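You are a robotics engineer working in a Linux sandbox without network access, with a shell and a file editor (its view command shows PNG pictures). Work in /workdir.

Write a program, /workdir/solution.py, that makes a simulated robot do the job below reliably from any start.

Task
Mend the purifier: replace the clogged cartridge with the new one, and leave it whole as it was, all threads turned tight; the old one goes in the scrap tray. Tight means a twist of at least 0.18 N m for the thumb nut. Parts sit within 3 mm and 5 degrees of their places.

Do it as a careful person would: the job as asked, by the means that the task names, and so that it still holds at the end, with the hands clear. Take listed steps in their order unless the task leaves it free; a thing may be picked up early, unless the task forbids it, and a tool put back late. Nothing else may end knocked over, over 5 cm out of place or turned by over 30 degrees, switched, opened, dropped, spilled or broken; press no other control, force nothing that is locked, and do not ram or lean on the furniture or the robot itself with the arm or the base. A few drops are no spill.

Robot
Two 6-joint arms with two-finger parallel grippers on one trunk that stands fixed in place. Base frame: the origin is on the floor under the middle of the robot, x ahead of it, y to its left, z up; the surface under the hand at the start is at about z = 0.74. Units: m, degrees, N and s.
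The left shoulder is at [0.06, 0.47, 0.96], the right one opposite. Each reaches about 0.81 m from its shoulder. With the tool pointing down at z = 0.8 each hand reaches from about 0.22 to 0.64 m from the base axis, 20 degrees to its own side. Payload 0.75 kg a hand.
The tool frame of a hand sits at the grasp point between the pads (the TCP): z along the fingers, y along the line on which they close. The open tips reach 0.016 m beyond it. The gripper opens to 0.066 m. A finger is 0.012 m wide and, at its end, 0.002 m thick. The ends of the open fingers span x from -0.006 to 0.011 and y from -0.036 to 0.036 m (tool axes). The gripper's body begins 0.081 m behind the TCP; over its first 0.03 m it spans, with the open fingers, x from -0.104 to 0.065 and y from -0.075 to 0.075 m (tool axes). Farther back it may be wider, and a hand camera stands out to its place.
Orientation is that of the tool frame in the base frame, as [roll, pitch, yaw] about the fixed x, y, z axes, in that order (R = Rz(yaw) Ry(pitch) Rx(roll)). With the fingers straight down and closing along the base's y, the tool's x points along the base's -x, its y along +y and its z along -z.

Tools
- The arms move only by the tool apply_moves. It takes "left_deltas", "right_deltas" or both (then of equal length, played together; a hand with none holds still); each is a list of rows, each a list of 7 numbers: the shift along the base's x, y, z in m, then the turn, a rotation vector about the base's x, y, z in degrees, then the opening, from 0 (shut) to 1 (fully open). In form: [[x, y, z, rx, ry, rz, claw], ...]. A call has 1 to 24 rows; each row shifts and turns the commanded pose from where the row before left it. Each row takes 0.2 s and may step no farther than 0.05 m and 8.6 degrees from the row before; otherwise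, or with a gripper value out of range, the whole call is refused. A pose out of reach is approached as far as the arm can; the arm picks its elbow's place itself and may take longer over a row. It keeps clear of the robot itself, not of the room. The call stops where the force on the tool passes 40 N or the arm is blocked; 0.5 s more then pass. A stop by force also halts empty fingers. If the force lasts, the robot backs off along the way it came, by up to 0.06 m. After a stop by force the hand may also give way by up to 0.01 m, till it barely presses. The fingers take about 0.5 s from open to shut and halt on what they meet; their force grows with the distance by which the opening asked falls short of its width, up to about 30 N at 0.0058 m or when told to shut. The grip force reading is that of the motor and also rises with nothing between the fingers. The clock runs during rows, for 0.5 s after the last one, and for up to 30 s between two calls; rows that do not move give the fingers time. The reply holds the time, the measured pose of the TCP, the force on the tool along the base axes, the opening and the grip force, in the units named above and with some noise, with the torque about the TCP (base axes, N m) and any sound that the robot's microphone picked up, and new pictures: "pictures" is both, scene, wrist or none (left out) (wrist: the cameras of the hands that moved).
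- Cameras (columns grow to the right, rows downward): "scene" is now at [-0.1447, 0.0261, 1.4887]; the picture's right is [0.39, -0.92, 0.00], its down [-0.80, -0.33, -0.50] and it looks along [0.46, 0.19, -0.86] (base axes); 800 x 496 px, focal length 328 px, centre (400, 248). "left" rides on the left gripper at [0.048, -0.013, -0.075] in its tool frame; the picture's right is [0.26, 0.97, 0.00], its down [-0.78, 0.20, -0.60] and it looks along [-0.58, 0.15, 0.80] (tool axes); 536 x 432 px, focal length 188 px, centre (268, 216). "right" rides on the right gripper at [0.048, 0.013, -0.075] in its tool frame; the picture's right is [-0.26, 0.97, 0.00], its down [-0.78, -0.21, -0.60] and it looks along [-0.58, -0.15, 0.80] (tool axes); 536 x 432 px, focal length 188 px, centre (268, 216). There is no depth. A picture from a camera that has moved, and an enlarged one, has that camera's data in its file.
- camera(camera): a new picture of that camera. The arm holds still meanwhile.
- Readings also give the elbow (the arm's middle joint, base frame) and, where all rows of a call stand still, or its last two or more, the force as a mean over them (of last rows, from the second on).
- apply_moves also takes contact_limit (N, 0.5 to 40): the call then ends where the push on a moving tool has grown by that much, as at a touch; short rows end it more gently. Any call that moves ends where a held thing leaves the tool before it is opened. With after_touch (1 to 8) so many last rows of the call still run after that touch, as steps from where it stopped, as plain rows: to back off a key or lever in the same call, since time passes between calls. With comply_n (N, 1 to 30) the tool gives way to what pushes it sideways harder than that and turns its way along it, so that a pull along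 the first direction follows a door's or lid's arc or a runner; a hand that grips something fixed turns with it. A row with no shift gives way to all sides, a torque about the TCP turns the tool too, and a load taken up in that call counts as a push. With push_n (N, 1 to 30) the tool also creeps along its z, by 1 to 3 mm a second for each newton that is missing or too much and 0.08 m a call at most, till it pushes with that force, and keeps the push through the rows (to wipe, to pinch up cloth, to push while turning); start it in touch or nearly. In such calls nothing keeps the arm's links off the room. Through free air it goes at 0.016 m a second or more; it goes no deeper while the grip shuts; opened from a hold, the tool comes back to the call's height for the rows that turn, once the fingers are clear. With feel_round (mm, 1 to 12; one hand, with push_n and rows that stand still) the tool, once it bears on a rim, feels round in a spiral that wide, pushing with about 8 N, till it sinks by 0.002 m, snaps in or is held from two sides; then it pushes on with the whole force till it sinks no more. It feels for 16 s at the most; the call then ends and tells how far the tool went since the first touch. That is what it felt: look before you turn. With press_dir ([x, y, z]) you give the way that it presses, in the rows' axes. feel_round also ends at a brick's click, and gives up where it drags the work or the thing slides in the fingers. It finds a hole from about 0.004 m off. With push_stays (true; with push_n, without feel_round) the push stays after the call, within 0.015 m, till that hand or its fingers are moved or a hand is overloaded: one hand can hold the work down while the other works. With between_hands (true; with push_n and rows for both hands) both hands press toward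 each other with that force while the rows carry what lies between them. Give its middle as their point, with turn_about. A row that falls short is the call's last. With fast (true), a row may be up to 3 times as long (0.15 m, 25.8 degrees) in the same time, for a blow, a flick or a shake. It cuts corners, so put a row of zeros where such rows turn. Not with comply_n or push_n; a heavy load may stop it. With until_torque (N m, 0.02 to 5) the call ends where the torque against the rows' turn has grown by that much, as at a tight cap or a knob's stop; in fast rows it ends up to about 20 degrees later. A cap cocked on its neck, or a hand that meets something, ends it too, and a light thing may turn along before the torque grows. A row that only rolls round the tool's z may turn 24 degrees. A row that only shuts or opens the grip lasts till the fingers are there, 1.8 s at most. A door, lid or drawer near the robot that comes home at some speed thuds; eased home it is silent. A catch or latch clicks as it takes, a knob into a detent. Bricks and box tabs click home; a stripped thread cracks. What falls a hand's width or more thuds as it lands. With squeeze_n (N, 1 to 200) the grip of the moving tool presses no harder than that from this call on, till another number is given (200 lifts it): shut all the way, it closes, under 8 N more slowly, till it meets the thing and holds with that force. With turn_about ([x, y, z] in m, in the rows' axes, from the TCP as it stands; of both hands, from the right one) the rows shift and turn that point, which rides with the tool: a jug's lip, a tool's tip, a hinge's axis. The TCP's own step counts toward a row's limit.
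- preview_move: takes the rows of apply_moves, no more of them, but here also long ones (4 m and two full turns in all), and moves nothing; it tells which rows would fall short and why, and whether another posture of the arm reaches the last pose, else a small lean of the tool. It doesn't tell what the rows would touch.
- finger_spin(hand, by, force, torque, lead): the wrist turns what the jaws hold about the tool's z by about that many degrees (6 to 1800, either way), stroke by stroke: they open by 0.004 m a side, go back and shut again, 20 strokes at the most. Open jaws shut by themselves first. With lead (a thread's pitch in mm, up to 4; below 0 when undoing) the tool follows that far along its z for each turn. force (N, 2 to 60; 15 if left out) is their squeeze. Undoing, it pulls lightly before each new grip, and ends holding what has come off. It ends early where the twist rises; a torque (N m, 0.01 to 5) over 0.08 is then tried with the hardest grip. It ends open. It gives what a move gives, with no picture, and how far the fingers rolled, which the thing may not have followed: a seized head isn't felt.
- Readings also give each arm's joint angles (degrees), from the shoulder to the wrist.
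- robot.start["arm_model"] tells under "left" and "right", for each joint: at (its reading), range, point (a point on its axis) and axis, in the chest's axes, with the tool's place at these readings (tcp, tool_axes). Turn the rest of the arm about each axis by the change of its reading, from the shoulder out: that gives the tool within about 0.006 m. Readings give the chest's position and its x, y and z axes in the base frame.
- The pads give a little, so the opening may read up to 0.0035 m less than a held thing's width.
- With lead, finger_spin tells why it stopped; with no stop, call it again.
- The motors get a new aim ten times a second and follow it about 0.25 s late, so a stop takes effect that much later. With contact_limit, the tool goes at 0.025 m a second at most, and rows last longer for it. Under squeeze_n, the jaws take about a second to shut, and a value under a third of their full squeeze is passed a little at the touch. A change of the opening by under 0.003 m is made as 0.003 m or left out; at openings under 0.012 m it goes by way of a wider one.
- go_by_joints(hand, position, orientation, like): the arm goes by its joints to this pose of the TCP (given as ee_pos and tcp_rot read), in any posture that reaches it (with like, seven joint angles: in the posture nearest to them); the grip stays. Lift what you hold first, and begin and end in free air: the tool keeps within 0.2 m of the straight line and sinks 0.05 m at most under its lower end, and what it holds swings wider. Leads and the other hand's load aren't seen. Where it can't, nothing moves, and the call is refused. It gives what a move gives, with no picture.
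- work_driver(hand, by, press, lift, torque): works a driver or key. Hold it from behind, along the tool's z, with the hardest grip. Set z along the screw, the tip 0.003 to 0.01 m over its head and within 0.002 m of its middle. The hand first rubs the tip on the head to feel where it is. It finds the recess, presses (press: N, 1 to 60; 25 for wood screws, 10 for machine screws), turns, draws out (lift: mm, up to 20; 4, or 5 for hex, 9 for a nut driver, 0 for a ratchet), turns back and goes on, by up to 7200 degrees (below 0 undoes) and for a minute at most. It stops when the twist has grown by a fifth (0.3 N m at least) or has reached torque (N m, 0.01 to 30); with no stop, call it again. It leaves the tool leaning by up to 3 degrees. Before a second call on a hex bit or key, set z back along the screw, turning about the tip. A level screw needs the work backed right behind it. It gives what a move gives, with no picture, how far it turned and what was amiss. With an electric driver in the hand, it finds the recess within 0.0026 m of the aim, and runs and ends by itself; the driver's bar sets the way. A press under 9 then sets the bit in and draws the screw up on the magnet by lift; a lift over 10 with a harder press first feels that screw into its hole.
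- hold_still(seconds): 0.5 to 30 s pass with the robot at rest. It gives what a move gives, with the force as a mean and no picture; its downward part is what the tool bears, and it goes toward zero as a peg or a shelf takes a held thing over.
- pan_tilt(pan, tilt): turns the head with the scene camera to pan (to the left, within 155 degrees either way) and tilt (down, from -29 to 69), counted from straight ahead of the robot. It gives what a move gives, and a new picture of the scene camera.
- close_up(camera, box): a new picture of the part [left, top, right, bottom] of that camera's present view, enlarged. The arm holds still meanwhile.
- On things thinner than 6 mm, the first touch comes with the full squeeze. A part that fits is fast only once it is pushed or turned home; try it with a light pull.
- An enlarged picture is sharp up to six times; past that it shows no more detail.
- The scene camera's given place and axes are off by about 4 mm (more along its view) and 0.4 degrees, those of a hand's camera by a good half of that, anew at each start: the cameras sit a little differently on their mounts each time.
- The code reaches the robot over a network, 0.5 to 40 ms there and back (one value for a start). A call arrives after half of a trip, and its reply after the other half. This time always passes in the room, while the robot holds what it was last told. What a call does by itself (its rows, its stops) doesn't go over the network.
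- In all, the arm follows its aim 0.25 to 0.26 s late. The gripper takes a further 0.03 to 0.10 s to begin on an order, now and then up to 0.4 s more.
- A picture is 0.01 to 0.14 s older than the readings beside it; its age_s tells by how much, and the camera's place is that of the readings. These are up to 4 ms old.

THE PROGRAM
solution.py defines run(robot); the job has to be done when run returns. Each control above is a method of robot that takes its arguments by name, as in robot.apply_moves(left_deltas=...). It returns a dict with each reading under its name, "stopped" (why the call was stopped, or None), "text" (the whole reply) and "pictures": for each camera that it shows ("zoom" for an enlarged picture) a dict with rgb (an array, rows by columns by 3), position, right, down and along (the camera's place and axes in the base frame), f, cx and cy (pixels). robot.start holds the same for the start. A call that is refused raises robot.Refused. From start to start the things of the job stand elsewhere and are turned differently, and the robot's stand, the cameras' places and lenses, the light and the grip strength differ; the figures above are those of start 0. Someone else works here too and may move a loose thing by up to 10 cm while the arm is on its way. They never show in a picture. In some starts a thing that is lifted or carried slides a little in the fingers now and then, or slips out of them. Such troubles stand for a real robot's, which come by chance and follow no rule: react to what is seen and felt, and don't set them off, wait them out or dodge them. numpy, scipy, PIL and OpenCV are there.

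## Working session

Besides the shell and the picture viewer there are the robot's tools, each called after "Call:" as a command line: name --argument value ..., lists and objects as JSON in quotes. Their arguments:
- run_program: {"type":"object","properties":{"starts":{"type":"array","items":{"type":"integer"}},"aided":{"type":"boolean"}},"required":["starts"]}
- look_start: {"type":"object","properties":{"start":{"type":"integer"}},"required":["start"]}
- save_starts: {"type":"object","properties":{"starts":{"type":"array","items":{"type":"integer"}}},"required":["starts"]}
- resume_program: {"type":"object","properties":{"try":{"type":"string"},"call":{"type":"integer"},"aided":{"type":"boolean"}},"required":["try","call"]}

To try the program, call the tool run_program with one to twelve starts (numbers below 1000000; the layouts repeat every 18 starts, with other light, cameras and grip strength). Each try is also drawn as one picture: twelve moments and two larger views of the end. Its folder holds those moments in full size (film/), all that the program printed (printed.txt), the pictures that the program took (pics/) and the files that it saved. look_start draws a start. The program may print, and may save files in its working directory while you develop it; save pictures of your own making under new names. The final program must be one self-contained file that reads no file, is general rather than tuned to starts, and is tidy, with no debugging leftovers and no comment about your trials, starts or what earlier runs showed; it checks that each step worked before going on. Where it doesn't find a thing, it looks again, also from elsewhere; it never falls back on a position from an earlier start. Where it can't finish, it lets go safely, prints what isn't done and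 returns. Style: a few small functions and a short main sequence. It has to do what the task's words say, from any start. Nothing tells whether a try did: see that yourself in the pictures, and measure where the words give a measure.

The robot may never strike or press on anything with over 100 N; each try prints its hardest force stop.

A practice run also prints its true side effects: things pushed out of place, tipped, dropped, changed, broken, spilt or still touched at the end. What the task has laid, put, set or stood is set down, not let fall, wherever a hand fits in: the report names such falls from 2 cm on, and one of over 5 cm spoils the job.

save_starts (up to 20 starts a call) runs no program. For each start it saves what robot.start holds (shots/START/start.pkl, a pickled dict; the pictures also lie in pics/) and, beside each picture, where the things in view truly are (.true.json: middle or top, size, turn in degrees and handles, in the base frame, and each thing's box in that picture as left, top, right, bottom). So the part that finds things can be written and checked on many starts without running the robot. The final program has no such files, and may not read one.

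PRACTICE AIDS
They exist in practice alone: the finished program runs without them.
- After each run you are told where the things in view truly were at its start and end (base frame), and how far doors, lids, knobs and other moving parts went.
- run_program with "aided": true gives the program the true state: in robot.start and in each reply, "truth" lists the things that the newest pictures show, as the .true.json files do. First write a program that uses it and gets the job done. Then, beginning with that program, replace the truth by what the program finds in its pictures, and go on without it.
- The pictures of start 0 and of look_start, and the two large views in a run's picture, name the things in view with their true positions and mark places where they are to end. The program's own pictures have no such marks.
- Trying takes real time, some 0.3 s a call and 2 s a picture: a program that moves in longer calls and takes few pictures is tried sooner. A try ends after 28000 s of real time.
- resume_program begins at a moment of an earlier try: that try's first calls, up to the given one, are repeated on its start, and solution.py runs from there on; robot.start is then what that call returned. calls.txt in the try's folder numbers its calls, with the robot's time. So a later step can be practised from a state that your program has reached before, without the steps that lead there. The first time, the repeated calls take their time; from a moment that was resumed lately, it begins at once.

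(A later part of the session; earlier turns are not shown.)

```bash
cd /workdir; cat part2.py
```

```text
class View:
    """A hand camera's picture, with the camera's calibrated place."""

    def __init__(self, arm, picture):
        self.arm, self.rgb, self.width = arm, picture["rgb"], arm.width
        self.f, self.centre = picture["f"], np.array([picture["cx"], picture["cy"]]) - 0.5
        R = camera_axes(picture) @ arm.eye_axes.T
        self.read = arm.read = arm.ik(picture["position"] - R @ arm.given_eye, R, arm.read)
        self.place()
        self.find_edges()

    def find_edges(self):
        self.log = np.log(cv2.GaussianBlur(self.rgb.astype(np.float32), (0, 0), 1.0) + 15)
        self.slopes = [cv2.Sobel(self.log, -1, *order) / 8 for order in ((1, 0), (0, 1))]

    def coarse(self, X, size):
        """This view, shrunk so that a pixel spans at least this size at X."""
        shrink, view = min((X - self.eye) @ self.axes[:, 2] / self.f / size, 1.0), copy.copy(self)
        view.rgb = cv2.resize(self.rgb, None, fx=max(shrink, 0.05), fy=max(shrink, 0.05), interpolation=cv2.INTER_AREA)
        view.f, view.centre = self.f * shrink, (self.centre + 0.5) * shrink - 0.5
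        view.find_edges()
        return view

    def place(self):
        self.tcp, self.tool = self.arm.fk(self.read + self.arm.offsets)[:2]
        self.eye, self.axes = self.tcp + self.tool @ self.arm.eye, self.tool @ self.arm.eye_axes

    def pixel(self, X):
        seen = (X - self.eye) @ self.axes
        return seen[..., :2] / np.maximum(seen[..., 2:], 1e-3) * self.f + self.centre

    def sample(self, image, uv):
        uv = uv.astype(np.float32)
        return cv2.remap(image, uv[..., 0], uv[..., 1], cv2.INTER_LINEAR)

    def edge(self, uv, normal):
        """Colour change across an edge, for rows of pixels with one normal to a row."""
        gx, gy = (self.sample(slope, uv) for slope in self.slopes)
        return np.linalg.norm(gx * normal[:, None, :1] + gy * normal[:, None, 1:], axis=-1)

    def shows(self, X):
        """Which points lie in the picture and not behind a finger."""
        uv = self.pixel(X)
        shown = np.all((uv > 3) & (uv < np.array(self.rgb.shape[1::-1]) - 4), axis=-1)
        for side in (1, -1):
            start, end = (((P - self.tcp) @ self.tool) * [1, side, 1] - [0, self.width / 2, 0] for P in (X, self.eye))
            a, b = (P @ FINGER_PLANES[:, :3].T + FINGER_PLANES[:, 3] - 0.0008 for P in (start, end))
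            share = a / (a - b + 1e-12)
            enter = np.where(a > b, share, 0).max(-1).clip(0)
            leave = np.where(a < b, share, 1).min(-1)
            shown &= enter >= leave
        return shown


FINGER = np.array([(8.7, 0, 16), (-1, 0, 16), (8.7, 2.6, 16), (-1, 2.6, 16), (-26, 6, -50), (-26, 30, -50),
                   (22, 6, -45), (22, 29, -45), (33, 6, -55), (33, 30, -55), (-26, 6, -74), (22, 6, -72),
                   (-26, 34, -74), (22, 34, -72)]) / 1000
FINGER_PLANES = ConvexHull(FINGER).equations


class Shape:
    """A round thing: solid cylinders (radius, foot, top) and the rims (radius, height) that show as edges."""

    def __init__(self, solids, rims, sides=()):
        self.solids, self.rims, self.sides = (
            np.reshape(rows, (-1, size)) / 1000 for rows, size in ((solids, 3), (rims, 2), (sides, 3)))

    def under(self, other, height):
        """This shape with another one set on it at that height."""
        return Shape(*(1000 * np.r_[mine, its + height * (np.arange(its.shape[1]) > 0)] for mine, its in
                       ((self.solids, other.solids), (self.rims, other.rims), (self.sides, other.sides))))

    def hides(self, P, eye):
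        d = eye - P
        hidden = np.zeros(len(P), bool)
        for radius, foot, top in self.solids:
            t0, t1 = np.sort([(foot + 2e-4 - P[:, 2]) / d[:, 2], (top - 2e-4 - P[:, 2]) / d[:, 2]], 0).clip(0, 1)
            t = np.clip(-(P * d)[:, :2].sum(1) / (d * d)[:, :2].sum(1), t0, t1)
            hidden |= (t1 > t0) & (np.linalg.norm((P + t[:, None] * d)[:, :2], axis=1) < radius - 2e-4)
        return hidden

    def outline(self, eye):
        """Points and directions of the edges that show from this eye, in the thing's own axes."""
        P, T = [], []
        for radius, height in self.rims:
            a = np.linspace(0, 2 * np.pi, int(24 + radius * 2500), endpoint=False)
            P.append(np.c_[radius * np.cos(a), radius * np.sin(a), 0 * a + height])
            T.append(np.c_[-np.sin(a), np.cos(a), 0 * a])
        for radius, foot, top in self.sides:
            z = np.arange(foot + 0.001, top, 0.003)
            for a in np.arctan2(eye[1], eye[0]) + np.array([1, -1]) * np.arccos(min(1, radius / np.hypot(*eye[:2]))):
                P.append(np.c_[0 * z + radius * np.cos(a), 0 * z + radius * np.sin(a), z])
                T.append(np.tile(UP, (len(z), 1)))
        P, T = np.concatenate(P), np.concatenate(T)
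        keep = ~self.hides(P, eye)
        return P[keep], T[keep]


def trace(view, shape, p, R, cover=None):
    """The shape's visible edge points at this pose, their pixels and their normals in the picture."""
    P, T = shape.outline((view.eye - p) @ R)
    X, T = P @ R.T + p, T @ R.T
    keep = view.shows(X)
    if cover:
        keep &= ~cover[0].hides((X - cover[1]) @ cover[2], (view.eye - cover[1]) @ cover[2])
    return with_normals(view, X[keep], T[keep])


def with_normals(view, X, T):
    uv = view.pixel(X)
    along = unit(view.pixel(X + 1e-4 * T) - uv + 1e-12)
    return X, uv, np.c_[-along[:, 1], along[:, 0]]


def best_shifts(view, X, normal, plane, reach):
    """Scores and shifts along the two axes of this plane that lay these edge points best on real edges."""
    pixels = reach * view.f / ((X.mean(0) - view.eye) @ view.axes[:, 2])
    steps = np.linspace(-reach, reach, 2 * int(min(abs(pixels), 20)) + 3)
    shifts = np.stack(np.meshgrid(steps, steps), -1).reshape(-1, 2) @ plane.T
    strength = view.edge(view.pixel(X[::2, None] + shifts), normal[::2])
    score = (strength / (strength + 0.04)).mean(0).reshape(len(steps), -1)
    score = (score * (score == ndimage.maximum_filter(score, 5))).ravel()
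    return [(score[peak], shifts[peak]) for peak in np.argsort(-score)[:3]]


def edge_offsets(view, uv, normal, spread):
    """How far the nearest real edge lies from each point, and how much to trust it."""
    steps = np.arange(-2.5 * spread - 1, 2.5 * spread + 1.1, 0.5)
    strength = view.edge(uv[:, None] + steps[:, None] * normal[:, None], normal)
    a, b, c = strength[:, :-2], strength[:, 1:-1], strength[:, 2:]
    peak = (b > a) & (b >= c)
    offset = np.where(peak, steps[1:-1] + 0.25 * (a - c) / np.minimum(a - 2 * b + c, -1e-9), 0)
    weight = peak * b ** 2 / (b ** 2 + 0.03 ** 2) * np.exp(-0.5 * (offset / spread) ** 2)
    weight /= np.maximum(weight.sum(1, keepdims=True), 1)
    return (weight * offset).sum(1) / (weight.sum(1) + 1e-9), weight.sum(1)


def refine(view, shape, pose, guess, slack, spreads, cover=None):
    """Pull a pose onto the picture's edges; slack is how far its place and tilt may be from the guess."""
    p, R = pose
    for spread in spreads:
        X, uv, normal = trace(view, shape, p, R, cover)
        if len(X) < 20:
            return 0.0, *guess
        offset, weight = edge_offsets(view, uv, normal, spread)
        moves = list(np.eye(3)) + [np.cross(axis, X - p) for axis in R.T[:2]]
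        J = np.stack([((view.pixel(X + 1e-5 * move) - uv) * normal).sum(1) / 1e-5 for move in moves], 1)
        gone = np.r_[p - guess[0], (rotvec(R @ guess[1].T) @ R)[:2]]
        A = J.T * weight / spread ** 2 * min(1, 60 / len(X))
        step = np.linalg.solve(A @ J + np.diag(slack ** -2.0), A @ offset - gone / slack ** 2)
        p, R = p + step[:3], turn(R[:, :2] @ step[3:]) @ R
    return weight.mean(), p, R


def spaced(extent, gap):
    """Evenly spaced values from minus to plus this extent, or just zero if it is small against the gap."""
    count = round(extent / gap)
    return np.arange(-count, count + 1) * extent / max(count, 1)


def fit(view, shape, p, R=np.eye(3), reach=0.01, depth=0.003, tilt=0.001, cover=None):
    """Quality, foot point and axes of a shape that stands within reach of this pose and about at its level."""
    frame = np.eye(3) if view.tool[2, 2] < -0.7 else view.tool
    radius, height = shape.rims.mean(0)
    middle, level = p + R[:, 2] * height, frame[:, 2]
    coarse, fine = view.coarse(middle, max(0.001, reach / 30)), view.coarse(middle, 0.00025)
    slack, drop = np.r_[0.03 + (depth - 0.03) * np.abs(level), tilt * np.ones(2)], (middle - view.eye) @ level
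    starts, fits = [(1.0, p, R)], []
    for zoom, *leans in itertools.product(1 + spaced(depth / abs(drop), 0.0018 / radius),
                                          *(spaced(extent, 0.002 / height) for extent in slack[3:])):
        axes = turn(R[:, :2] @ leans) @ R
        foot = view.eye + (middle - view.eye) * zoom - axes[:, 2] * height
        X, _, normal = trace(coarse, shape, foot, axes, cover)
        if len(X) >= 20:
            starts += [(score, foot + way, axes) for score, way in best_shifts(coarse, X, normal, frame[:, :2], reach)]
    for _, *start in sorted(starts, key=lambda start: -start[0])[:5 + len(starts) // 8]:
        start = refine(coarse, shape, start, (p, R), slack, (2, 2, 1.5, 1, 1, 0.7), cover)[1:]
        fits.append(refine(fine, shape, start, (p, R), slack, (3, 2, 1.5, 1, 1), cover))
    return best([(0.0, p, R)] + fits)


def fit_fingers(view, eye):
    """Quality and place of the camera on the hand that lays the open fingertips' outlines on the picture."""
    lines = [((8.7, 0, 16), (-9.6, 0, 0)), ((-0.9, 0, 16), (-7.8, 2.1, -22)), ((8.7, 2.6, 16), (4.5, 9.3, -22))]
    share = np.linspace(0.08, 0.92, 14)[:, None]
    P = np.concatenate([((a + share * d) / 1000 + [0, view.width / 2, 0]) * [1, s, 1] for s in (1, -1) for a, d in lines])
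    T = np.repeat([unit(np.multiply(d, [1, s, 1])) for s in (1, -1) for _, d in lines], len(share), 0)
    for spread in (0, 8, 6, 4, 3, 2, 1.5, 1):
        X, uv, normal = with_normals(view, (P - eye) @ view.tool.T + view.eye, T @ view.tool.T)
        if spread:
            offset, weight = edge_offsets(view, uv, normal, spread)
            weight = weight * view.edge((uv + offset[:, None] * normal)[:, None], normal)[:, 0].clip(0, 0.1) * 10
        else:
            way = best_shifts(view, X, normal, view.axes[:, :2], 0.009)[0][1]
            offset, weight = ((view.pixel(X + way) - uv) * normal).sum(1), np.ones(len(X))
        J = np.stack([((view.pixel(X - 1e-5 * axis) - uv) * normal).sum(1) / 1e-5 for axis in view.tool.T], 1)
        eye = eye + np.linalg.solve(J.T * weight @ J + np.eye(3) * 1e5, J.T * weight @ offset)
    return weight.mean(), eye


def calibrate_camera(arm):
    """Find where the camera sits on the hand, with another ground behind the fingers if need be."""
    for p in (arm.pose[0], np.array([0.3, 0.2 * arm.sign, 1.06])):
        arm.travel(p, tool_axes(0))
        view = arm.look(p - 0.008 * UP, 0.033)
        quality, arm.eye = best(fit_fingers(view, arm.given_eye + arm.eye_axes[:, 2] * depth)
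                                for depth in np.linspace(-0.009, 0.009, 7))
        if quality > 0.65:
            return
    raise Trouble(f"the {arm.side} camera does not show the fingertips clearly")


def calibrate_joints(arm, sights):
    """Find the joint offsets under which all these sights show one upright purifier on the table."""
    seen = [(view.read, (p + 0.13 * R[:, 2] - view.tcp) @ view.tool, R[:, 2] @ view.tool) for view, p, R in sights]

    def misfit(x):
        errors = [x[:6] / np.radians([1.0, 1.0, 1.0, 3.0, 3.0, 2.0]), [(x[8] - TABLE) / 0.003]]
        for read, top, axis in seen:
            p, R = arm.fk(read + x[:6])[:2]
            errors += [(p + R @ top - x[6:] - 0.13 * UP) / 0.0004, (R @ axis)[:2] / 0.002]
        return np.concatenate(errors)

    x = least_squares(misfit, np.r_[arm.offsets, sights[0][1]], loss="soft_l1", x_scale=0.01).x
    arm.offsets = x[:6]
    for view, _, _ in sights:
        view.place()
    return x[6:]


CLOSED = [(62, 0, 18.3), (58.3, 0, 22), (29, 22, 130.5), (27.5, 130, 132), (14, 137, 147)]
FOOT = Shape(CLOSED, [(62, 18.3), (58.3, 22)])
HEAD = Shape(CLOSED, [(29, 122), (29, 130.5), (4.1, 147)], [(29, 122, 130.5)])
WHOLE = FOOT.under(HEAD, 0)
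ARC = np.linspace(0, np.pi, 17)
SPOUT = np.r_[[(14.5, 46, z) for z in range(30, 105, 10)],
              np.c_[43.5 - 29 * np.cos(ARC), 46 + 0 * ARC, 111 + 26.5 * np.sin(ARC)]] / 1000


def fit_whole(view, near):
    """The closed purifier as seen through a camera whose tilt is not known yet."""
    foot, axes = fit(view, FOOT, near, reach=0.06, depth=0.02, tilt=0.05)[1:]
    head = fit(view, HEAD, foot, axes, reach=0.015, depth=0.01)[1] + 0.13 * axes[:, 2]
    pose = foot, align(UP, head - foot)
    return refine(view, WHOLE, pose, pose, np.array([0.02, 0.02, 0.02, 0.1, 0.1]), (5, 4, 3, 3, 2, 2, 1.5, 1, 1, 1))


def find_spout(views, foot):
    """The spout's path from the purifier's foot: the turn at which edges run along it rather than across."""
    def score(path):
        X, T, total = path + foot, unit(np.gradient(path, axis=0)), 0.0
        for view in views:
            keep = view.shows(X) & ~WHOLE.hides(path, view.eye - foot)
            if keep.any():
                _, uv, normal = with_normals(view, X[keep], T[keep])
                half = 0.004 * view.f / ((X[keep] - view.eye) @ view.axes[:, 2:])
                band = uv[:, None] + normal[:, None] * (half * np.linspace(-1, 1, 13))[..., None]
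                along = (view.edge(band, normal) - view.edge(band, normal[:, ::-1] * [1, -1])).mean(1)
                total += (along / (np.abs(along) + 0.05)).sum()
        return total

    return max((SPOUT @ turn(UP * yaw).T for yaw in np.radians(np.arange(0, 360, 3))), key=score)


CELL = 0.005
GRID = np.stack(np.meshgrid(np.arange(0.15, 0.7, CELL), np.arange(-0.6, 0.6, CELL), [TABLE], indexing="ij"), -1)[:, :, 0]


def from_above(view, height=0.0):
    """Which cells show at this height, and how much redder, bluer and lighter than the table they are."""
    X = GRID + UP * height
    shown = view.shows(X)
    red, green, blue = np.moveaxis(view.sample(view.log, view.pixel(X)), -1, 0)
    tint = np.stack([red - green, blue - green, green])
    if not shown.any():
        return shown, *tint
    wood = shown & (tint[1] <= np.percentile(tint[1][shown], 45))
    return shown, *(tint - np.median(tint[:, wood], axis=1)[:, None, None])


def blur(values, shown, size):
    total, weight = (ndimage.gaussian_filter(1.0 * field, size / CELL) for field in (values * shown, shown))
    return total / (weight + 1e-3)


def patches(view, radius, height):
    """Points of the table over which something of about this size stands out, the clearest first."""
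    shown, red, blue, light = from_above(view, height)
    odd = ((np.abs(blue) > 0.14) | (light < -0.7)) & (red < 0.25)
    score = (blur(odd, shown, 0.5 * radius) - blur(odd, shown, 1.5 * radius)) * shown
    peaks = (score == ndimage.maximum_filter(score, 7)) & (score > 0.2)
    return GRID[peaks][np.argsort(-score[peaks])]


def room_on_table(views):
    """For each cell, how far the bare table reaches around it."""
    bare = np.zeros(GRID.shape[:2], bool)
    for view in views:
        shown, red, blue, light = from_above(view)
        bare |= shown & (blur(red, shown, 0.005) < 0.05) & (np.abs(blur(blue, shown, 0.004)) < 0.12) & (light > -0.6)
    return ndimage.distance_transform_edt(np.pad(ndimage.binary_opening(bare), 1))[1:-1, 1:-1] * CELL


def tray_middle(view):
    """The middle of the red tray's floor, and how much of the tray shows around it."""
    shown, red, _, _ = from_above(view, 0.02)
    inside = ndimage.distance_transform_edt(ndimage.binary_closing(shown & (red > 0.25))) * CELL
    cell = np.unravel_index(ndimage.gaussian_filter(inside, 2).argmax(), inside.shape)
    return GRID[cell] + UP * 0.004, inside[cell]
```

```bash
cd /workdir; sed -n 1,380p part3.py
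```

```text
BASE = Shape(CLOSED[:2] + [(35, 22, 30), (4, 30, 142)], 1000 * FOOT.rims)
NUT = Shape([(8.5, 0, 5), (13.5, 5, 15)], [(13.7, 14), (12.9, 15), (4.25, 15), (13.7, 4.5)], [(13.9, 5, 14)])
HOUSING = Shape([(29, 0, 108.5), (27.5, 108, 110)], [(29, 100), (29, 108.5), (27.5, 110), (4.75, 110), (29, 0)],
                [(29, 0, 108.5)])
LID = Shape(1000 * HOUSING.solids, [(29, 100), (29, 108.5), (27.5, 110)], [(29, 100, 108.5)])
BLOCK = Shape([(20, 0, 22)], [(20, 22), (20, 0), (4.75, 20.5), (6.4, 22)], [(20, 0, 22)])
RING = Shape([(17, 0, 8)], [(17, 8), (17, 0), (5.8, 8)])
CARTRIDGE = Shape([(20, 0, 6), (19, 6, 54), (20, 54, 60)],
                  [(20, 60), (20, 54), (20, 6), (20, 0), (6.4, 60), (6.4, 0)], [(19.5, 6, 54)])
LOOKOUTS = [(0.31, 0.10, 0.0), (0.36, 0.22, 0.2), (0.33, 0.34, 0.0), (0.40, 0.40, 0.1), (0.28, 0.22, -0.1)]
TRUNK = (0.0, 0.0, 0.185, 0.87)
MEETING = np.array([0.31, 0.0, 1.03])
NUDGES = [0.0007 * np.sqrt(k) * np.array([np.cos(2.4 * k), np.sin(2.4 * k), 0]) for k in range(16)]
SEEN = 0.42
FOUND = 0.6
STROKE = 158
PULL = 7.0
TIGHT = 0.3
LEAD = 0.00125 * 2 * STROKE / 360


class Part:
    """A part: its height on the purifier, the height at which the pads take it, and where it is now."""

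    def __init__(self, name, shape, seat, hold, pad_x=0.003):
        self.name, self.shape, self.seat, self.hold = name, shape, seat, hold
        self.radius, _, self.height = shape.solids.max(0)
        self.width, self.opening = 2 * self.radius, min(2 * self.radius + 0.016, OPEN)
        self.pad = np.array([pad_x, 0.0, 0.010])
        self.foot, self.axes, self.spot = None, np.eye(3), None
        self.in_hand, self.lean, self.lift = None, 0.0, 0.0

    @property
    def middle(self):
        return self.foot + self.axes[:, 2] * self.height / 2

    @property
    def lying(self):
        return abs(self.axes[2, 2]) < 0.5

    def tcp(self, R):
        return self.foot + self.axes[:, 2] * self.hold - R @ self.pad

    def flip(self):
        self.foot, self.axes = self.foot + self.axes[:, 2] * self.height, self.axes * [1, -1, -1]

    def ride(self, arm):
        """Take the pose that the hand gives it."""
        p, R = arm.pose
        self.foot, self.axes = p + R @ self.in_hand[0], R @ self.in_hand[1]

    @property
    def across(self):
        return abs(self.in_hand[1][2, 2]) < 0.5

    def sit_in(self, arm):
        p, R = arm.pose
        self.in_hand = (self.foot - p) @ R, R.T @ self.axes


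class Bench:
    """What is known of the table and the things on it."""

    def __init__(self, robot):
        self.robot, self.arms = robot, [Arm(robot, "left"), Arm(robot, "right")]
        self.body = Part("purifier", FOOT, 0.0, 0.0)
        self.nut = Part("thumb nut", NUT, 0.132, 0.0125, pad_x=0.0015)
        self.housing = Part("housing with its lid", HOUSING, 0.022, 0.094)
        self.block = Part("carbon block", BLOCK, 0.098, 0.0115)
        self.ring = Part("centring ring", RING, 0.090, 0.009)
        self.old = Part("clogged cartridge", CARTRIDGE, 0.030, 0.045)
        self.new = Part("new cartridge", CARTRIDGE, 0.030, 0.045)
        self.stack = [self.old, self.ring, self.block, self.housing, self.nut]
        self.loose = []
        self.worker = self.spout = self.room = self.tray = None
        self.lean = 0.0

    def nearest_arm(self, p):
        return min(self.arms, key=lambda arm: np.linalg.norm(p - arm.points[1]))

    def other(self, arm):
        return self.arms[arm is self.arms[0]]

    def holder(self, part):
        return next((arm for arm in self.arms if arm.load is part), None)

    def place_stack(self):
        for part in self.stack:
            part.foot, part.axes = self.body.foot + UP * (part.seat + part.lift), np.eye(3)

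    def shape(self):
        """The purifier with the parts that are on it now; those that have play on the rod only hide its edges."""
        shape = BASE
        for part in self.stack:
            solid = Shape([1000 * np.array([part.radius, 0, part.height + 0.01 * (part is self.nut)])], [])
            shape = shape.under(HOUSING if part is self.housing else solid, part.seat)
        return shape

    def obstacles(self):
        """Upright cylinders as x, y, radius and top."""
        rows = [TRUNK] + [(*self.body.foot[:2], radius, TABLE + top) for radius, _, top in self.shape().solids]
        rows += [(x, y, 0.008, z + 0.005) for x, y, z in self.spout[8::2] + self.body.foot]
        rows += [(*part.middle[:2], part.radius + 0.015 * part.lying, part.foot[2] + part.height) for part in self.loose]
        return np.array(rows)


def hand_points(opening):
    """Points on the fingers and on the underside of the gripper's body, in tool axes."""
    finger = np.concatenate([np.linspace(FINGER[a], FINGER[b], 7) for a, b in ((2, 9), (3, 5), (0, 8), (1, 4), (5, 9))])
    finger = finger + [0, opening / 2, 0]
    x, y = np.meshgrid(np.linspace(-0.104, 0.065, 11), np.linspace(-0.075, 0.075, 10))
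    return np.r_[finger, finger * [1, -1, 1], np.c_[x.ravel(), y.ravel(), np.full(x.size, -0.078)]]


def posture(bench, arm, part, point, lean, rise=0.06, headings=None):
    """The margin and the tool axes of the best way to bring the pads to this point and lift them from it."""
    if headings is None:
        headings = arm.bearing(point) + np.radians(np.arange(-135, 136, 15))
    R = np.array([tool_axes(heading, lean) for heading in headings])
    p = point - R @ part.pad
    things = bench.obstacles()
    things = things[np.linalg.norm(things[:, :2] - point[:2], axis=1) > 0.02]
    X = (hand_points(part.opening) @ R.transpose(0, 2, 1) + p[:, None])[:, :, None]
    clear = np.maximum(np.linalg.norm(X[..., :2] - things[:, :2], axis=-1) - things[:, 2], X[..., 2] - things[:, 3])
    spare = np.minimum(arm.spare_reach(p, R), arm.spare_reach(p + UP * rise, R))
    awkward = np.abs((headings - arm.bearing(point) + np.pi) % (2 * np.pi) - np.pi)
    margin = np.minimum(clear.min((1, 2)), spare + 0.01).clip(max=0.025) - 0.003 * awkward - (awkward > 2.6)
    return margin.max(), R[margin.argmax()]


def rod_posture(bench, part, lean):
    point = bench.body.foot + UP * (part.seat + part.hold)
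    return posture(bench, bench.worker, part, point, lean, ROD + 0.01 - part.seat)


def free_spot(bench, arm, part, lean, booked=()):
    """The place on the bare table where this hand has the most room for this part."""
    choice = (-1.0, None)
    others = [(other, other.middle) for other in bench.loose] + [(other, other.spot) for other in booked]
    for spot, room in zip(GRID[::2, ::2].reshape(-1, 3), bench.room[::2, ::2].ravel()):
        margins = [0.025, room - part.radius - 0.015, spot[0] - 0.225, 0.25 * (0.60 - spot[0]),
                   np.linalg.norm(spot - arm.points[1]) - 0.31]
        for other, place in others:
            gap = 0.055 if {part, other} == {bench.housing, bench.block} else 0.02
            margins.append(np.linalg.norm((spot - place)[:2]) - part.radius - other.radius - gap)
        penalty = 0.02 * np.linalg.norm(spot - arm.points[1])
        if min(margins) - penalty > max(choice[0], -0.03):
            margin = min(*margins, posture(bench, arm, part, spot + UP * part.hold, lean, 0.165)[0])
            choice = best([choice, (margin - penalty, spot)])
    if choice[0] < -0.025:
        raise Trouble(f"there is no room for the {part.name}")
    return choice[1]


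def wide_views(bench, arm, near=None, count=len(LOOKOUTS)):
    """Pictures of the table from one place after another, the first from over this point."""
    poses = [(np.array([x, y * arm.sign, 1.06]), tool_axes(0, lean)) for x, y, lean in LOOKOUTS[:count]]
    if near is not None:
        R = tool_axes(arm.bearing(near))
        poses.insert(0, (arm.within_reach(np.r_[near[:2], 1.05] + 0.02 * R[:, 0], R), R))
    for p, R in poses:
        arm.travel(p, R)
        yield arm.look()


def lies(bench, part, point):
    """The poses in which a part may rest over this point of the table, each with the slack of its level and tilt."""
    yield point + UP * 0.006, np.eye(3), *((0.02, 0.05) if part is bench.body else (0.008, 0.003))
    if part is bench.ring:
        yield point + UP * bench.block.height, np.eye(3), 0.005, 0.003
    if part.shape is CARTRIDGE:
        for heading in np.radians(np.arange(0, 180, 30)):
            axis = np.array([np.cos(heading), np.sin(heading), 0])
            foot = point + UP * part.radius - axis * part.height / 2
            yield foot, np.c_[UP, np.cross(axis, UP), axis], 0.005, (0.2, 0.003)


def examine(bench, view, part, point):
    """Quality, foot and axes of each way that the part may rest there; a fit that is much hidden counts less."""
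    cover = None if part is bench.body else (bench.shape(), bench.body.foot, np.eye(3))
    for p, R, depth, tilt in lies(bench, part, point):
        quality, p, R = fit(view, part.shape, p, R, 0.025, depth, tilt, cover)
        shown = len(trace(view, part.shape, p, R, cover)[0]) / len(part.shape.outline((view.eye - p) @ R)[0])
        yield quality * min(1.0, shown / 0.7), p, R


def find(bench, part):
    """Search the table for a part, with one hand's camera and then the other's."""
    first = bench.arms[0] if part.foot is None else bench.nearest_arm(part.foot)
    known = [other for other in [bench.body] + bench.loose if other is not part and other.foot is not None
             and {part, other} != {bench.ring, bench.block}]
    for arm in (first, bench.other(first)):
        bench.other(arm).withdraw()
        for view in wide_views(bench, arm, part.foot):
            points = [point for point in patches(view, part.radius, min(part.height / 2, 0.03))
                      if all(np.linalg.norm((point - other.middle)[:2]) > other.radius + 0.01 for other in known)]
            for point in points[:4]:
                quality, foot, axes = best(examine(bench, arm.look(point + UP * 0.03, part.radius + 0.04), part, point))
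                if quality > FOUND:
                    part.foot, part.axes = foot, axes
                    return
    raise Trouble(f"the {part.name} is nowhere to be seen")


def find_tray(bench):
    for arm in bench.arms[::-1]:
        for view in wide_views(bench, arm, bench.tray):
            middle, inside = tray_middle(view)
            if inside > 0.045:
                bench.tray = middle
                return arm.withdraw()
        arm.withdraw()
    raise Trouble("the scrap tray is nowhere to be seen")


def calibrate(bench, arm):
    """Look at the closed purifier from four sides and fit the arm's joint offsets to what shows."""
    foot, views = bench.body.foot, []
    bench.other(arm).withdraw()
    for back, side, height in ((0.07, 0.0, 0.27), (0.04, 0.6, 0.22), (0.04, -0.6, 0.22), (0.03, 0.0, 0.2)):
        R = tool_axes(arm.bearing(foot) + side)
        p = arm.within_reach(foot + UP * height + (back + 0.02) * R[:, 0], R)
        arm.travel(p, R)
        arm.play([[0, 0, 0, 0, 0, 0, arm.claw]])
        views.append(arm.look([foot + UP * 0.02, foot + UP * 0.13], 0.07))
        sights = [(view, *fit_whole(view, foot)) for view in views]
        sights = [(view, p, R) for view, quality, p, R in sights if quality > FOUND]
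        if sights:
            foot = calibrate_joints(arm, sights)
        for view in views:
            view.place()
    if len(sights) < 2:
        raise Trouble("the purifier does not show clearly")
    return foot, views


def reconcile(arms, feet):
    """Turn each arm's reckoning about its first joint till both put the purifier at the same place."""
    levers = np.array([np.cross(arm.axes[0], foot - arm.points[0]) for arm, foot in zip(arms, feet)])
    turns = np.linalg.solve(levers[:, :2].T * [1, -1], (feet[1] - feet[0])[:2])
    for arm, angle in zip(arms, turns):
        arm.offsets[0] += angle
    return feet[1] + levers[1] * turns[1]


def survey(bench):
    """Calibrate both arms on the purifier, then find the free table, the tray and the new cartridge."""
    for arm in sorted(bench.arms, key=lambda arm: -arm.sign * arm.pose[0][1]):
        arm.withdraw()
    for arm in bench.arms:
        calibrate_camera(arm)
    find(bench, bench.body)
    bench.worker = bench.nearest_arm(bench.body.foot)
    arms = bench.other(bench.worker), bench.worker
    feet, views = zip(*(calibrate(bench, arm) for arm in arms))
    bench.spout = find_spout(views[1], feet[1])
    bench.body.foot = reconcile(arms, feet)
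    leans = np.radians([0, 6, 12, 18, 24])
    bench.lean = max(leans, key=lambda lean: min(rod_posture(bench, bench.housing, lean)[0], 0.012) - 0.001 * lean)
    bench.room = room_on_table(list(wide_views(bench, bench.worker, count=3)))
    bench.worker.withdraw()
    find_tray(bench)
    find(bench, bench.new)
    bench.loose = [bench.new]


def see_purifier(bench, reach=0.008):
    """Correct the purifier's place at the height of the rod's tip; it slides easily."""
    arm, body, cover = bench.worker, bench.body, None
    if arm.load:
        arm.load.ride(arm)
        cover = arm.load.shape, arm.load.foot, arm.load.axes
    view = arm.look([body.foot + UP * 0.02, body.foot + UP * 0.08], 0.06)
    quality, foot, axes = fit(view, bench.shape(), body.foot, reach=reach, depth=0.002, tilt=0.004, cover=cover)
    if quality < SEEN:
        raise Trouble("the purifier is not where it was")
    body.foot = foot + (axes[:, 2] - UP) * 0.13
    bench.place_stack()


def see(arm, part, reach, depth=0.003, tilt=0.003, least=SEEN, shape=None):
    """Correct a part's pose from a new picture; false if it is not there."""
    view = arm.look([part.foot, part.foot + part.axes[:, 2] * part.height], part.radius + reach)
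    quality, foot, axes = fit(view, shape or part.shape, part.foot, part.axes, reach, depth, tilt)
    if quality > least:
        part.foot, part.axes = foot, axes
    return quality > least


def see_held(arm):
    """Measure how the load sits between the fingers; it may have slid."""
    part = arm.load
    part.ride(arm)
    if see(arm, part, 0.006, 0.004, 0.03 if part.height > 0.04 else 0.005) or see(arm, part, 0.012, 0.012, 0.12, FOUND):
        part.sit_in(arm)


def shut_on(arm, part):
    """Shut the fingers and make sure by their gap that they hold this part."""
    if arm.support > TOUCH:
        raise Trouble(f"the fingers bear on something before they have the {part.name}")
    arm.grip(0)
    if not -0.0045 < arm.width - part.width < 0.002:
        raise Trouble(f"the fingers missed the {part.name}")


def take(bench, arm, part):
    shut_on(arm, part)
    part.sit_in(arm)
    part.in_hand[0][1] = -part.in_hand[1][1, 2] * part.hold
    arm.load = part
    for group in (bench.stack, bench.loose):
        if part in group:
            group.remove(part)


def let_go(arm):
    part, arm.load = arm.load, None
    part.ride(arm)
    arm.release(part.opening)


def grasp_posture(bench, arm, part):
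    if part in bench.stack:
        part.lean = bench.lean
        return rod_posture(bench, part, part.lean)[1]
    if not part.lying:
        part.lean = bench.lean * (arm is bench.worker and part is not bench.nut)
        return posture(bench, arm, part, part.foot + UP * part.hold, part.lean)[1]
    part.lean, axis = 0.0, part.axes[:, 2]
    heading = np.arctan2(axis[1], axis[0])
    R = posture(bench, arm, part, part.middle, 0.0, headings=heading + np.array([0, np.pi]))[1]
    if R[:, 0] @ axis > 0:
        part.flip()
    return R


def pick(bench, arm, part):
    """Come down on a part, looking at it on the way, take it and lift it clear."""
    on_rod = part in bench.stack
    bench.place_stack()
    bench.other(arm).withdraw()
    arm.grip(part.opening)
    for back, reach in ((0.10, 0.025), (0.032, 0.006)):
        R = grasp_posture(bench, arm, part)
        arm.travel(arm.within_reach(part.tcp(R) - back * R[:, 2], R), R)
        if on_rod:
            see_purifier(bench, reach)
        elif not see(arm, part, reach, tilt=(0.1, 0.003) if part.lying else 0.003):
            raise Trouble(f"the {part.name} is not where it was")
    R = grasp_posture(bench, arm, part) if part.lying else R
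    for back in (0.016, 0.004, 0.0):
        arm.go(part.tcp(R) - back * R[:, 2], R, step=0.006)
    arm.trim(part.tcp(R), np.zeros(3), level=True)
    take(bench, arm, part)
    rise = ROD + 0.01 - part.seat if on_rod else 0.03
    arm.go(arm.pose[0] + UP * rise, R, step=0.008, touch=True)


def hand_over(bench, giver):
    """Pass a cartridge to the other hand, which takes it by the free end."""
    part, taker = giver.load, bench.other(giver)
    toward = np.array([0.0, giver.sign, 0.0])
    taker.withdraw()
    taker.grip(OPEN)
    sideways = [tool_axes(-arm.sign * np.pi / 2, np.pi / 2) @ turn(UP * arm.sign * roll)
                for arm, roll in ((giver, -np.pi / 2), (taker, np.pi))]
    R = tool_axes(giver.sign * np.pi / 2) if part.across else sideways[0]
    R = align(R @ part.in_hand[1][:, 2], toward) @ R
    giver.travel(MEETING - toward * part.height / 2 - R @ part.in_hand[0], R)
    part.ride(giver)
    part.flip()
    for back, reach, depth in ((0.11, 0.04, 0.03), (0.06, 0.008, 0.005), (0.032, 0.005, 0.003)):
        R = align(sideways[1][:, 2], -part.axes[:, 2]) @ sideways[1]
        taker.go(part.tcp(R) - back * R[:, 2], R)
        if not see(taker, part, reach, depth, 0.05):
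            raise Trouble(f"the {taker.side} hand does not see the {part.name} that it is to take")
    for back in (0.016, 0.0):
```

```bash
cd /workdir; sed -n 381,800p part3.py; cat harness.py
```

```text
        taker.go(part.tcp(R) - back * R[:, 2], R, step=0.006)
    take(bench, taker, part)
    giver.load, part.lean = None, 0.0
    giver.grip(OPEN)
    p, R = giver.pose
    giver.go(p - 0.07 * R[:, 2], R, step=0.012)
    giver.withdraw()


def pass_to(bench, arm, part):
    """Hand a cartridge over till this hand has it by one end."""
    while bench.holder(part) is not arm or part.across:
        hand_over(bench, bench.holder(part))


def upright(part, R):
    """These tool axes, turned so that the held part stands straight."""
    return align(R @ part.in_hand[1][:, 2], UP) @ R


def lower(arm, foot, R, beyond):
    """Let the load down in short steps till something bears it; how far above this point its foot is then."""
    goal, z = foot - R @ arm.load.in_hand[0], arm.pose[0][2]
    while z > goal[2] - beyond and arm.support < TOUCH:
        z -= 0.0025 if arm.support < 0.6 * TOUCH else 0.001
        if not arm.move(np.r_[goal[:2], z], R, touch=True):
            break
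    return arm.pose[0][2] - goal[2]


def set_down(bench, arm, spot):
    """Stand the load on this spot, let go, and look that it stands."""
    part = arm.load
    R = posture(bench, arm, part, spot + UP * part.hold, part.lean)[1]
    arm.travel(spot + UP * 0.04 - R @ part.in_hand[0], R)
    see_held(arm)
    R = upright(part, R)
    arm.go(spot + UP * 0.011 - R @ part.in_hand[0], R, step=0.007)
    arm.trim(spot, part.in_hand[0])
    lower(arm, spot, R, 0.016)
    let_go(arm)
    part.axes = np.eye(3)
    bench.loose.append(part)
    arm.go(arm.pose[0] - 0.045 * R[:, 2], R, step=0.01)
    if not see(arm, part, 0.008):
        raise Trouble(f"the {part.name} does not stand where it was put")


def park(bench, part):
    set_down(bench, bench.worker, bench.block.foot + UP * bench.block.height if part is bench.ring else part.spot)


def book_spots(bench):
    booked = []
    for part in (bench.block, bench.housing, bench.nut):
        part.spot = free_spot(bench, bench.worker, part, bench.lean * (part is not bench.nut), booked)
        booked.append(part)


def make_ready(bench, part):
    """Stand a cartridge that lies on its side, or that is out of reach, before the working hand."""
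    if not bench.holder(part):
        reach = posture(bench, bench.worker, part, part.foot + UP * part.hold, bench.lean)[0]
        if part in bench.stack or reach > 0 and not part.lying:
            return
        pick(bench, bench.nearest_arm(part.foot), part)
    pass_to(bench, bench.worker, part)
    set_down(bench, bench.worker, free_spot(bench, bench.worker, part, 0.0))


def scrap(bench, part):
    """Stand the old cartridge in the tray, with whichever hand reaches there."""
    arm = bench.nearest_arm(bench.tray)
    pass_to(bench, arm, part)
    for view in wide_views(bench, arm, bench.tray + 0.06 * unit((bench.tray - arm.points[1]) * [1, 1, 0])):
        middle, inside = tray_middle(view)
        if inside > 0.04:
            bench.tray = middle
            set_down(bench, arm, middle)
            return arm.withdraw()
    raise Trouble("the scrap tray is nowhere to be seen")


def over_rod(bench, R, stages):
    """Bring the load's hole over the rod, down through these heights of its foot; the tool axes for it."""
    arm, part = bench.worker, bench.worker.load
    arm.travel(arm.within_reach(bench.body.foot + UP * (ROD + 0.025) - R @ part.in_hand[0], R), R)
    see_held(arm)
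    R = upright(part, R)
    for height, reach in zip(stages, (0.025, 0.004, 0.004)):
        see_purifier(bench, reach)
        arm.go(bench.body.foot + UP * height - R @ part.in_hand[0], R, step=0.006)
    return R


def slide_on(bench, R, entry):
    """Lower the load to its seat; where it catches, lift it a little and try beside that place."""
    arm, part, gap = bench.worker, bench.worker.load, 1.0
    for nudge in NUDGES:
        seat, axis = bench.body.foot + UP * part.seat + nudge, UP
        if gap > entry - part.seat - 0.004:
            arm.trim(seat, part.in_hand[0] + part.in_hand[1][:, 2] * (ROD - entry))
        elif part is bench.housing and gap < 0.012:
            axis = UP - nudge / part.height
        elif part is bench.new and gap < part.height:
            seat, axis = seat - nudge, UP + 0.5 * nudge / part.height
        gap = lower(arm, seat, align(UP, axis) @ R, 0.012)
        if gap < (0.0055 if part is bench.housing else 0.015):
            return
        arm.move(arm.pose[0] + UP * 0.005, R, touch=True)
        see_held(arm)
        see_purifier(bench)
        R = upright(part, R)
    raise Trouble(f"the {part.name} does not go down the rod")


def is_seated(bench, part):
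    """Look from over the rod whether a part sits at its place; of the housing, the loose lid tells that."""
    arm = bench.worker
    R = rod_posture(bench, part, bench.lean)[1]
    arm.travel(arm.within_reach(bench.body.foot + UP * (ROD + 0.03) - R @ part.pad, R), R)
    see_purifier(bench, 0.025)
    seat, demands = part.foot[2], {"least": 0.48, "shape": LID} if part is bench.housing else {}
    return see(arm, part, 0.004, **demands) and part.foot[2] < seat + 0.004


def thread(bench, part):
    """Put the held part back on the rod, and look that it sits at its place."""
    arm = bench.worker
    entry = ROD - 0.094 * (part is bench.housing)
    R = over_rod(bench, rod_posture(bench, part, part.lean)[1], (ROD + 0.014, entry + 0.012, entry + 0.006))
    slide_on(bench, R, entry)
    let_go(arm)
    bench.stack.append(part)
    arm.go(arm.pose[0] + UP * max(0.03, TABLE + ROD + 0.025 - arm.pose[0][2]), R, step=0.012)
    if not is_seated(bench, part):
        raise Trouble(f"the {part.name} does not sit at its place")


def hover_over_nut(bench):
    arm, nut = bench.worker, bench.nut
    R = tool_axes(arm.bearing(nut.foot))
    bench.other(arm).withdraw()
    arm.grip(nut.opening)
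    arm.travel(arm.within_reach(nut.tcp(R) + UP * 0.05, R), R)
    see_purifier(bench, 0.025)
    arm.go(nut.tcp(R) + UP * 0.014, R, step=0.008)
    arm.go(nut.tcp(R), R, step=0.006)


def grip_nut(bench, twist):
    """Roll the open hand to this twist, close it on the nut and bear down, so that the purifier stays put."""
    arm, nut = bench.worker, bench.nut
    bench.place_stack()
    if arm.adrift or np.linalg.norm(nut.tcp(arm.pose[1]) - arm.pose[0]) > 0.01:
        hover_over_nut(bench)
    arm.roll(twist - arm.twist)
    see_purifier(bench)
    expected = nut.foot
    if not see(arm, nut, 0.004, least=0.35):
        raise Trouble("the thumb nut does not show on the rod")
    nut.foot, nut.axes = (nut.foot + expected) / 2, np.eye(3)
    nut.lift = nut.foot[2] - bench.body.foot[2] - nut.seat
    R = tool_axes(arm.bearing(nut.foot) + np.radians(twist))
    if np.linalg.norm(nut.tcp(R) - arm.pose[0]) + 0.15 * np.hypot(*arm.pose[1][:2, 2]) > 0.005:
        arm.move(nut.tcp(R), R)
    arm.trim(nut.tcp(R), np.zeros(3), level=True)
    shut_on(arm, nut)
    nut.sit_in(arm)
    arm.move(arm.pose[0] - UP * 0.006, arm.pose[1], touch=True)


def comes_away(arm):
    """Pull lightly on what the fingers hold: true if it follows, else the hand eases back."""
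    p, R = arm.pose
    for rise in np.arange(0.001, 0.03, 0.0015):
        arm.move(p + UP * rise, R, touch=True)
        if arm.support < -PULL:
            arm.move(p, R, touch=True)
            return False
        if arm.pose[0][2] > p[2] + 0.0055:
            break
    return True


def unscrew(bench):
    """Turn the nut off, stroke by stroke, till it follows a light pull."""
    arm, nut = bench.worker, bench.nut
    for _ in range(16):
        grip_nut(bench, -STROKE)
        arm.roll(2 * STROKE)
        nut.lift += LEAD
        if nut.lift > 0.0055 and comes_away(arm) and arm.width > nut.width - 0.006:
            arm.load = nut
            return bench.stack.remove(nut)
        arm.release(nut.opening)
    raise Trouble("the thumb nut does not come off")


def start_nut(bench, nut):
    """Set the held nut on the rod's tip and turn it till its thread holds against a light pull."""
    arm = bench.worker
    for nudge in NUDGES[:10:2]:
        R = over_rod(bench, tool_axes(arm.bearing(bench.body.foot) + np.radians(STROKE)), (ROD + 0.012, ROD + 0.005))
        if abs(nut.in_hand[0][0]) > 0.0045:
            break
        arm.trim(bench.body.foot + nudge, nut.in_hand[0])
        lower(arm, bench.body.foot + UP * ROD + nudge, R, 0.012)
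        arm.roll(-STROKE - arm.twist, step=12)
        if not comes_away(arm):
            let_go(arm)
            nut.lift = 0.007
            return bench.stack.append(nut)
    park(bench, nut)
    raise Trouble("the thumb nut does not take the thread as it is held")


def tighten(bench):
    """Run the nut down, slowly near its seat, and turn on till the wrist reads well over the twist asked."""
    arm, nut = bench.worker, bench.nut
    if nut not in bench.stack:
        carry(bench, nut, start_nut)
    for _ in range(16):
        grip_nut(bench, STROKE)
        stopped = not arm.roll(-STROKE - arm.twist, step=3 if nut.lift < 0.0035 else 15, until_torque=0.2)
        for _ in range(10):
            if arm.torque > TIGHT or not stopped and arm.torque < 0.12:
                break
            arm.roll(-1.5)
        tight = arm.torque > TIGHT
        nut.lift -= LEAD * (not stopped)
        arm.release(nut.opening)
        if tight and nut.lift > 0.005:
            raise Trouble("the thumb nut jams above its seat")
        if tight:
            return
    raise Trouble("the thumb nut does not get tight")


def carry(bench, part, deliver):
    """Take a part from wherever it is now, unless a hand has it already, and deliver it."""
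    if deliver is thread and part in bench.stack and is_seated(bench, part):
        return
    if part is bench.nut and part in bench.stack:
        unscrew(bench)
    if part is bench.new:
        make_ready(bench, part)
    if not bench.holder(part):
        pick(bench, bench.nearest_arm(part.foot) if part is bench.old and part in bench.loose else bench.worker, part)
    deliver(bench, part)


def back_off(bench, arm):
    """After a mishap: note where a lost load must have gone, and get the hand clear."""
    if arm.lost_load:
        part = arm.load
        let_go(arm)
        on_rod = np.linalg.norm((part.foot - bench.body.foot)[:2]) < 0.008 and part.foot[2] < TABLE + ROD + 0.012
        (bench.stack if on_rod else bench.loose).append(part)
        part.foot, part.axes = np.r_[part.foot[:2], TABLE], np.eye(3)
    if not arm.load and arm.claw < 0.5:
        arm.grip(max(0.045, arm.width + 0.012))
    p, R = arm.pose
    if p[2] < 1.0 and R[2, 2] < -0.7:
        arm.move(p + UP * 0.05, R, step=0.012, touch=True)
    elif R[2, 2] > -0.7 and not arm.load:
        arm.move(p - 0.05 * R[:, 2], R, step=0.012, touch=True)


def persist(bench, part, step):
    """Run a step; after a mishap, look for its part again and start the step anew."""
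    for attempt in range(5):
        try:
            if attempt:
                for arm in bench.arms:
                    back_off(bench, arm)
                if part in bench.loose:
                    find(bench, part)
                elif attempt > 1 and bench.worker:
                    find(bench, bench.body)
                if attempt > 2 and part in bench.stack and not is_seated(bench, part):
                    bench.stack.remove(part)
                    bench.loose.append(part)
                    find(bench, part)
            return step()
        except (Trouble, bench.robot.Refused) as trouble:
            print("Mishap:", trouble)
    raise Trouble("the mishaps go on")


def clear_hands(bench):
    """Stand whatever a hand still holds on the table, and take both hands away."""
    for arm in bench.arms:
        try:
            if arm.load:
                back_off(bench, arm)
            if arm.load:
                set_down(bench, arm, free_spot(bench, arm, arm.load, arm.load.lean))
        except (Trouble, bench.robot.Refused) as trouble:
            print("Mishap:", trouble)
        try:
            back_off(bench, arm)
            arm.withdraw()
        except (Trouble, bench.robot.Refused) as trouble:
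            print("Mishap:", trouble)


def steps(bench):
    """The job as a list of steps: what each is, the part that it concerns, and how it is done."""
    def moving(words, parts, deliver):
        return [(words.format(part.name), part, partial(carry, bench, part, deliver)) for part in parts]

    return [("look the table over", None, partial(survey, bench)),
            ("stand the new cartridge ready", bench.new, partial(make_ready, bench, bench.new)),
            ("find room for the parts", None, partial(book_spots, bench)),
            *moving("take the {} off", (bench.nut, bench.housing, bench.block, bench.ring), park),
            *moving("put the {} in the scrap tray", (bench.old,), scrap),
            *moving("put the {} on", (bench.new, bench.ring, bench.block, bench.housing), thread),
            *moving("start the {} on its thread", (bench.nut,), start_nut),
            ("turn the thumb nut tight", bench.nut, partial(tighten, bench))]


def run(robot):
    bench = Bench(robot)
    todo = steps(bench)
    try:
        while todo:
            persist(bench, *todo[0][1:])
            todo.pop(0)
    except Trouble:
        print("Not done:", "; ".join(step[0] for step in todo))
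    clear_hands(bench)


import pickle, json, time, os, traceback, builtins
np.set_printoptions(precision=4,suppress=True,linewidth=190)
OUT=open('out.txt','w')
def say(*a):
    builtins.print(*a,file=OUT); OUT.flush()
def print(*a):
    builtins.print(*[str(x)[:110] for x in a]); say('!!',*a)
class Spy:
    def __init__(s,robot,tape=None):
        s.r=robot; s.Refused=robot.Refused; s.n=0; s.old=tape or []; s.start=s.old[0][2] if tape else robot.start
        s.truth=s.start.get('truth'); s.tape=[('start',{},s.start)]; s.cpu=time.process_time()
    def __getattr__(s,name):
        def f(**kw):
            cpu=time.process_time()-s.cpu; s.n+=1
            if s.n<len(s.old):
                assert s.old[s.n][0]==name,(s.n,name,s.old[s.n][0]); r=s.old[s.n][2]
            else: r=getattr(s.r,name)(**kw)
            s.tape.append((name,kw,r)); s.cpu=time.process_time()
            if r.get('truth'): s.truth=r['truth']
            side=kw.get('hand') or ('left' if 'left_deltas' in kw else 'right' if 'right_deltas' in kw else None)
            slow=f'cpu={cpu:.1f}' if cpu>1.5 else ''
            if side:
                extra=r['text'].split('clock:')[0].strip(); arm=ARMS[side]
                opts={k:v for k,v in kw.items() if 'deltas' not in k and k!='hand'}
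                q=np.radians(r[side+'_joint angles'])[JOINTS]; p=np.array(r[side+'_ee_pos']); p=(p+arm.fk(q+arm.offsets)[0]-arm.fk(q)[0]-[0,0,TABLE])*1000
                say(f"   #{s.n} t={r['clock']} {side[0]} p={p.round(1).tolist()} F={r[side+'_wrist_force']} Mz={r[side+'_moment'][2]} j4={r[side+'_joint angles'][3]} j7={r[side+'_joint angles'][6]} w={r[side+'_width']}",opts or '',(r['stopped'] or '').split(' (the readings')[0],extra if extra not in('done','') else '',[(k,v) for k,v in r.items() if k!='text' and isinstance(v,(str,list)) and not k.startswith(('left','right','chest','stopped','truth','head'))] or '',slow)
            else: say(f"   #{s.n} {name}",slow)
            return r
        return f
VIEWS=[]; ARMS={}; FITS=[]
_init=View.__init__
def _view(s,arm,pic):
    _init(s,arm,pic); s.n=arm.robot.n
    VIEWS.append(dict(n=s.n,side=arm.side,pic=pic,width=arm.width,offsets=arm.offsets.copy(),eye=arm.eye.copy(),read=s.read,truth=arm.robot.truth))
View.__init__=_view
_ainit=Arm.__init__
def _arm(s,robot,side): ARMS[side]=s; _ainit(s,robot,side)
Arm.__init__=_arm
mm=lambda v:(np.asarray(v)*1000).round(1).tolist()
_fit=fit; QUIET=[0]
def fit(view,shape,p,R=np.eye(3),reach=0.01,depth=0.003,tilt=0.001,cover=None):
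    out=_fit(view,shape,p,R,reach,depth,tilt,cover)
    FITS.append(dict(n=view.n,shape=(shape.solids,shape.rims,shape.sides),p=p,R=R,args=(reach,depth,tilt),cover=cover and ((cover[0].solids,cover[0].rims,cover[0].sides),cover[1],cover[2]),out=out))
    if not QUIET[0]: say(f'      fit@{view.n} q={out[0]:.2f} moved={mm(out[1]-p)} at={mm(out[1]-[0,0,TABLE])} axis={mm(out[2][:,2])}')
    return out
def _wrap(name,show=False,quiet=False):
    f=globals()[name]
    def g(*a,**k):
        if not quiet: say(f'> {name}',*[getattr(x,'name',None) or getattr(x,'side','') if isinstance(x,(Part,Arm)) else '' for x in a])
        QUIET[0]+=quiet
        try: r=f(*a,**k)
        finally: QUIET[0]-=quiet
        if show: say(f'< {name}',show(r,*a))
        return r
    globals()[name]=g
def tru(name):
    return [(t['name'],t.get('centre'),t.get('yaw'),t.get('tilt')) for t in ARMS['left'].robot.truth or [] if t['name'] in name]
for _n in 'find_tray survey pick hand_over set_down scrap thread unscrew start_nut tighten back_off hover_over_nut'.split(): _wrap(_n)
_wrap('comes_away',lambda r,a:r)
_wrap('see_held',lambda r,a:(mm(a.load.in_hand[0]),mm(a.load.in_hand[1][:,2])))
_wrap('find',lambda r,b,p:(p.foot,p.axes[:,2]))
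_wrap('fit_whole',lambda r,v,n:(v.n,round(r[0],2),r[1],r[2][:,2]),True)
_wrap('calibrate',lambda r,b,a:(r[0],np.degrees(a.offsets)))
_wrap('calibrate_camera',lambda r,a:(mm(a.eye-a.given_eye)))
_wrap('free_spot',lambda r,b,*_:(r,np.degrees(b.lean)))
_wrap('tray_middle',lambda r,v:r)
_wrap('lower',lambda r,a,foot,*_:(mm(r),mm(foot-[0,0,TABLE]),mm(a.load.in_hand[0])))
_wrap('over_rod',lambda r,b,*_:(mm(b.worker.pose[0]+b.worker.pose[1]@b.worker.load.in_hand[0]-b.body.foot),tru(('thumb nut','new cartridge','purifier base'))))
_wrap('take',lambda r,b,a,p:(mm(p.in_hand[0]),mm(p.in_hand[1][:,2])))
_wrap('grip_nut',lambda r,b,t:(mm(b.worker.pose[0]-b.nut.tcp(b.worker.pose[1])),mm(b.nut.lift),tru(('thumb nut','purifier base'))))
_run=run
def run(robot):
    tape=None
    if os.path.exists('/workdir/resume.txt'):
        name,n=open('/workdir/resume.txt').read().split(); tape=pickle.load(open(f'/workdir/runs/{name}/views.pkl','rb'))[2][:int(n)+1]
    robot=Spy(robot,tape)
    try: _run(robot)
    except Exception: say(traceback.format_exc()); print('ERR',traceback.format_exc()[-100:])
    finally: pickle.dump((VIEWS,robot.start,robot.tape,FITS),open('views.pkl','wb'))
```

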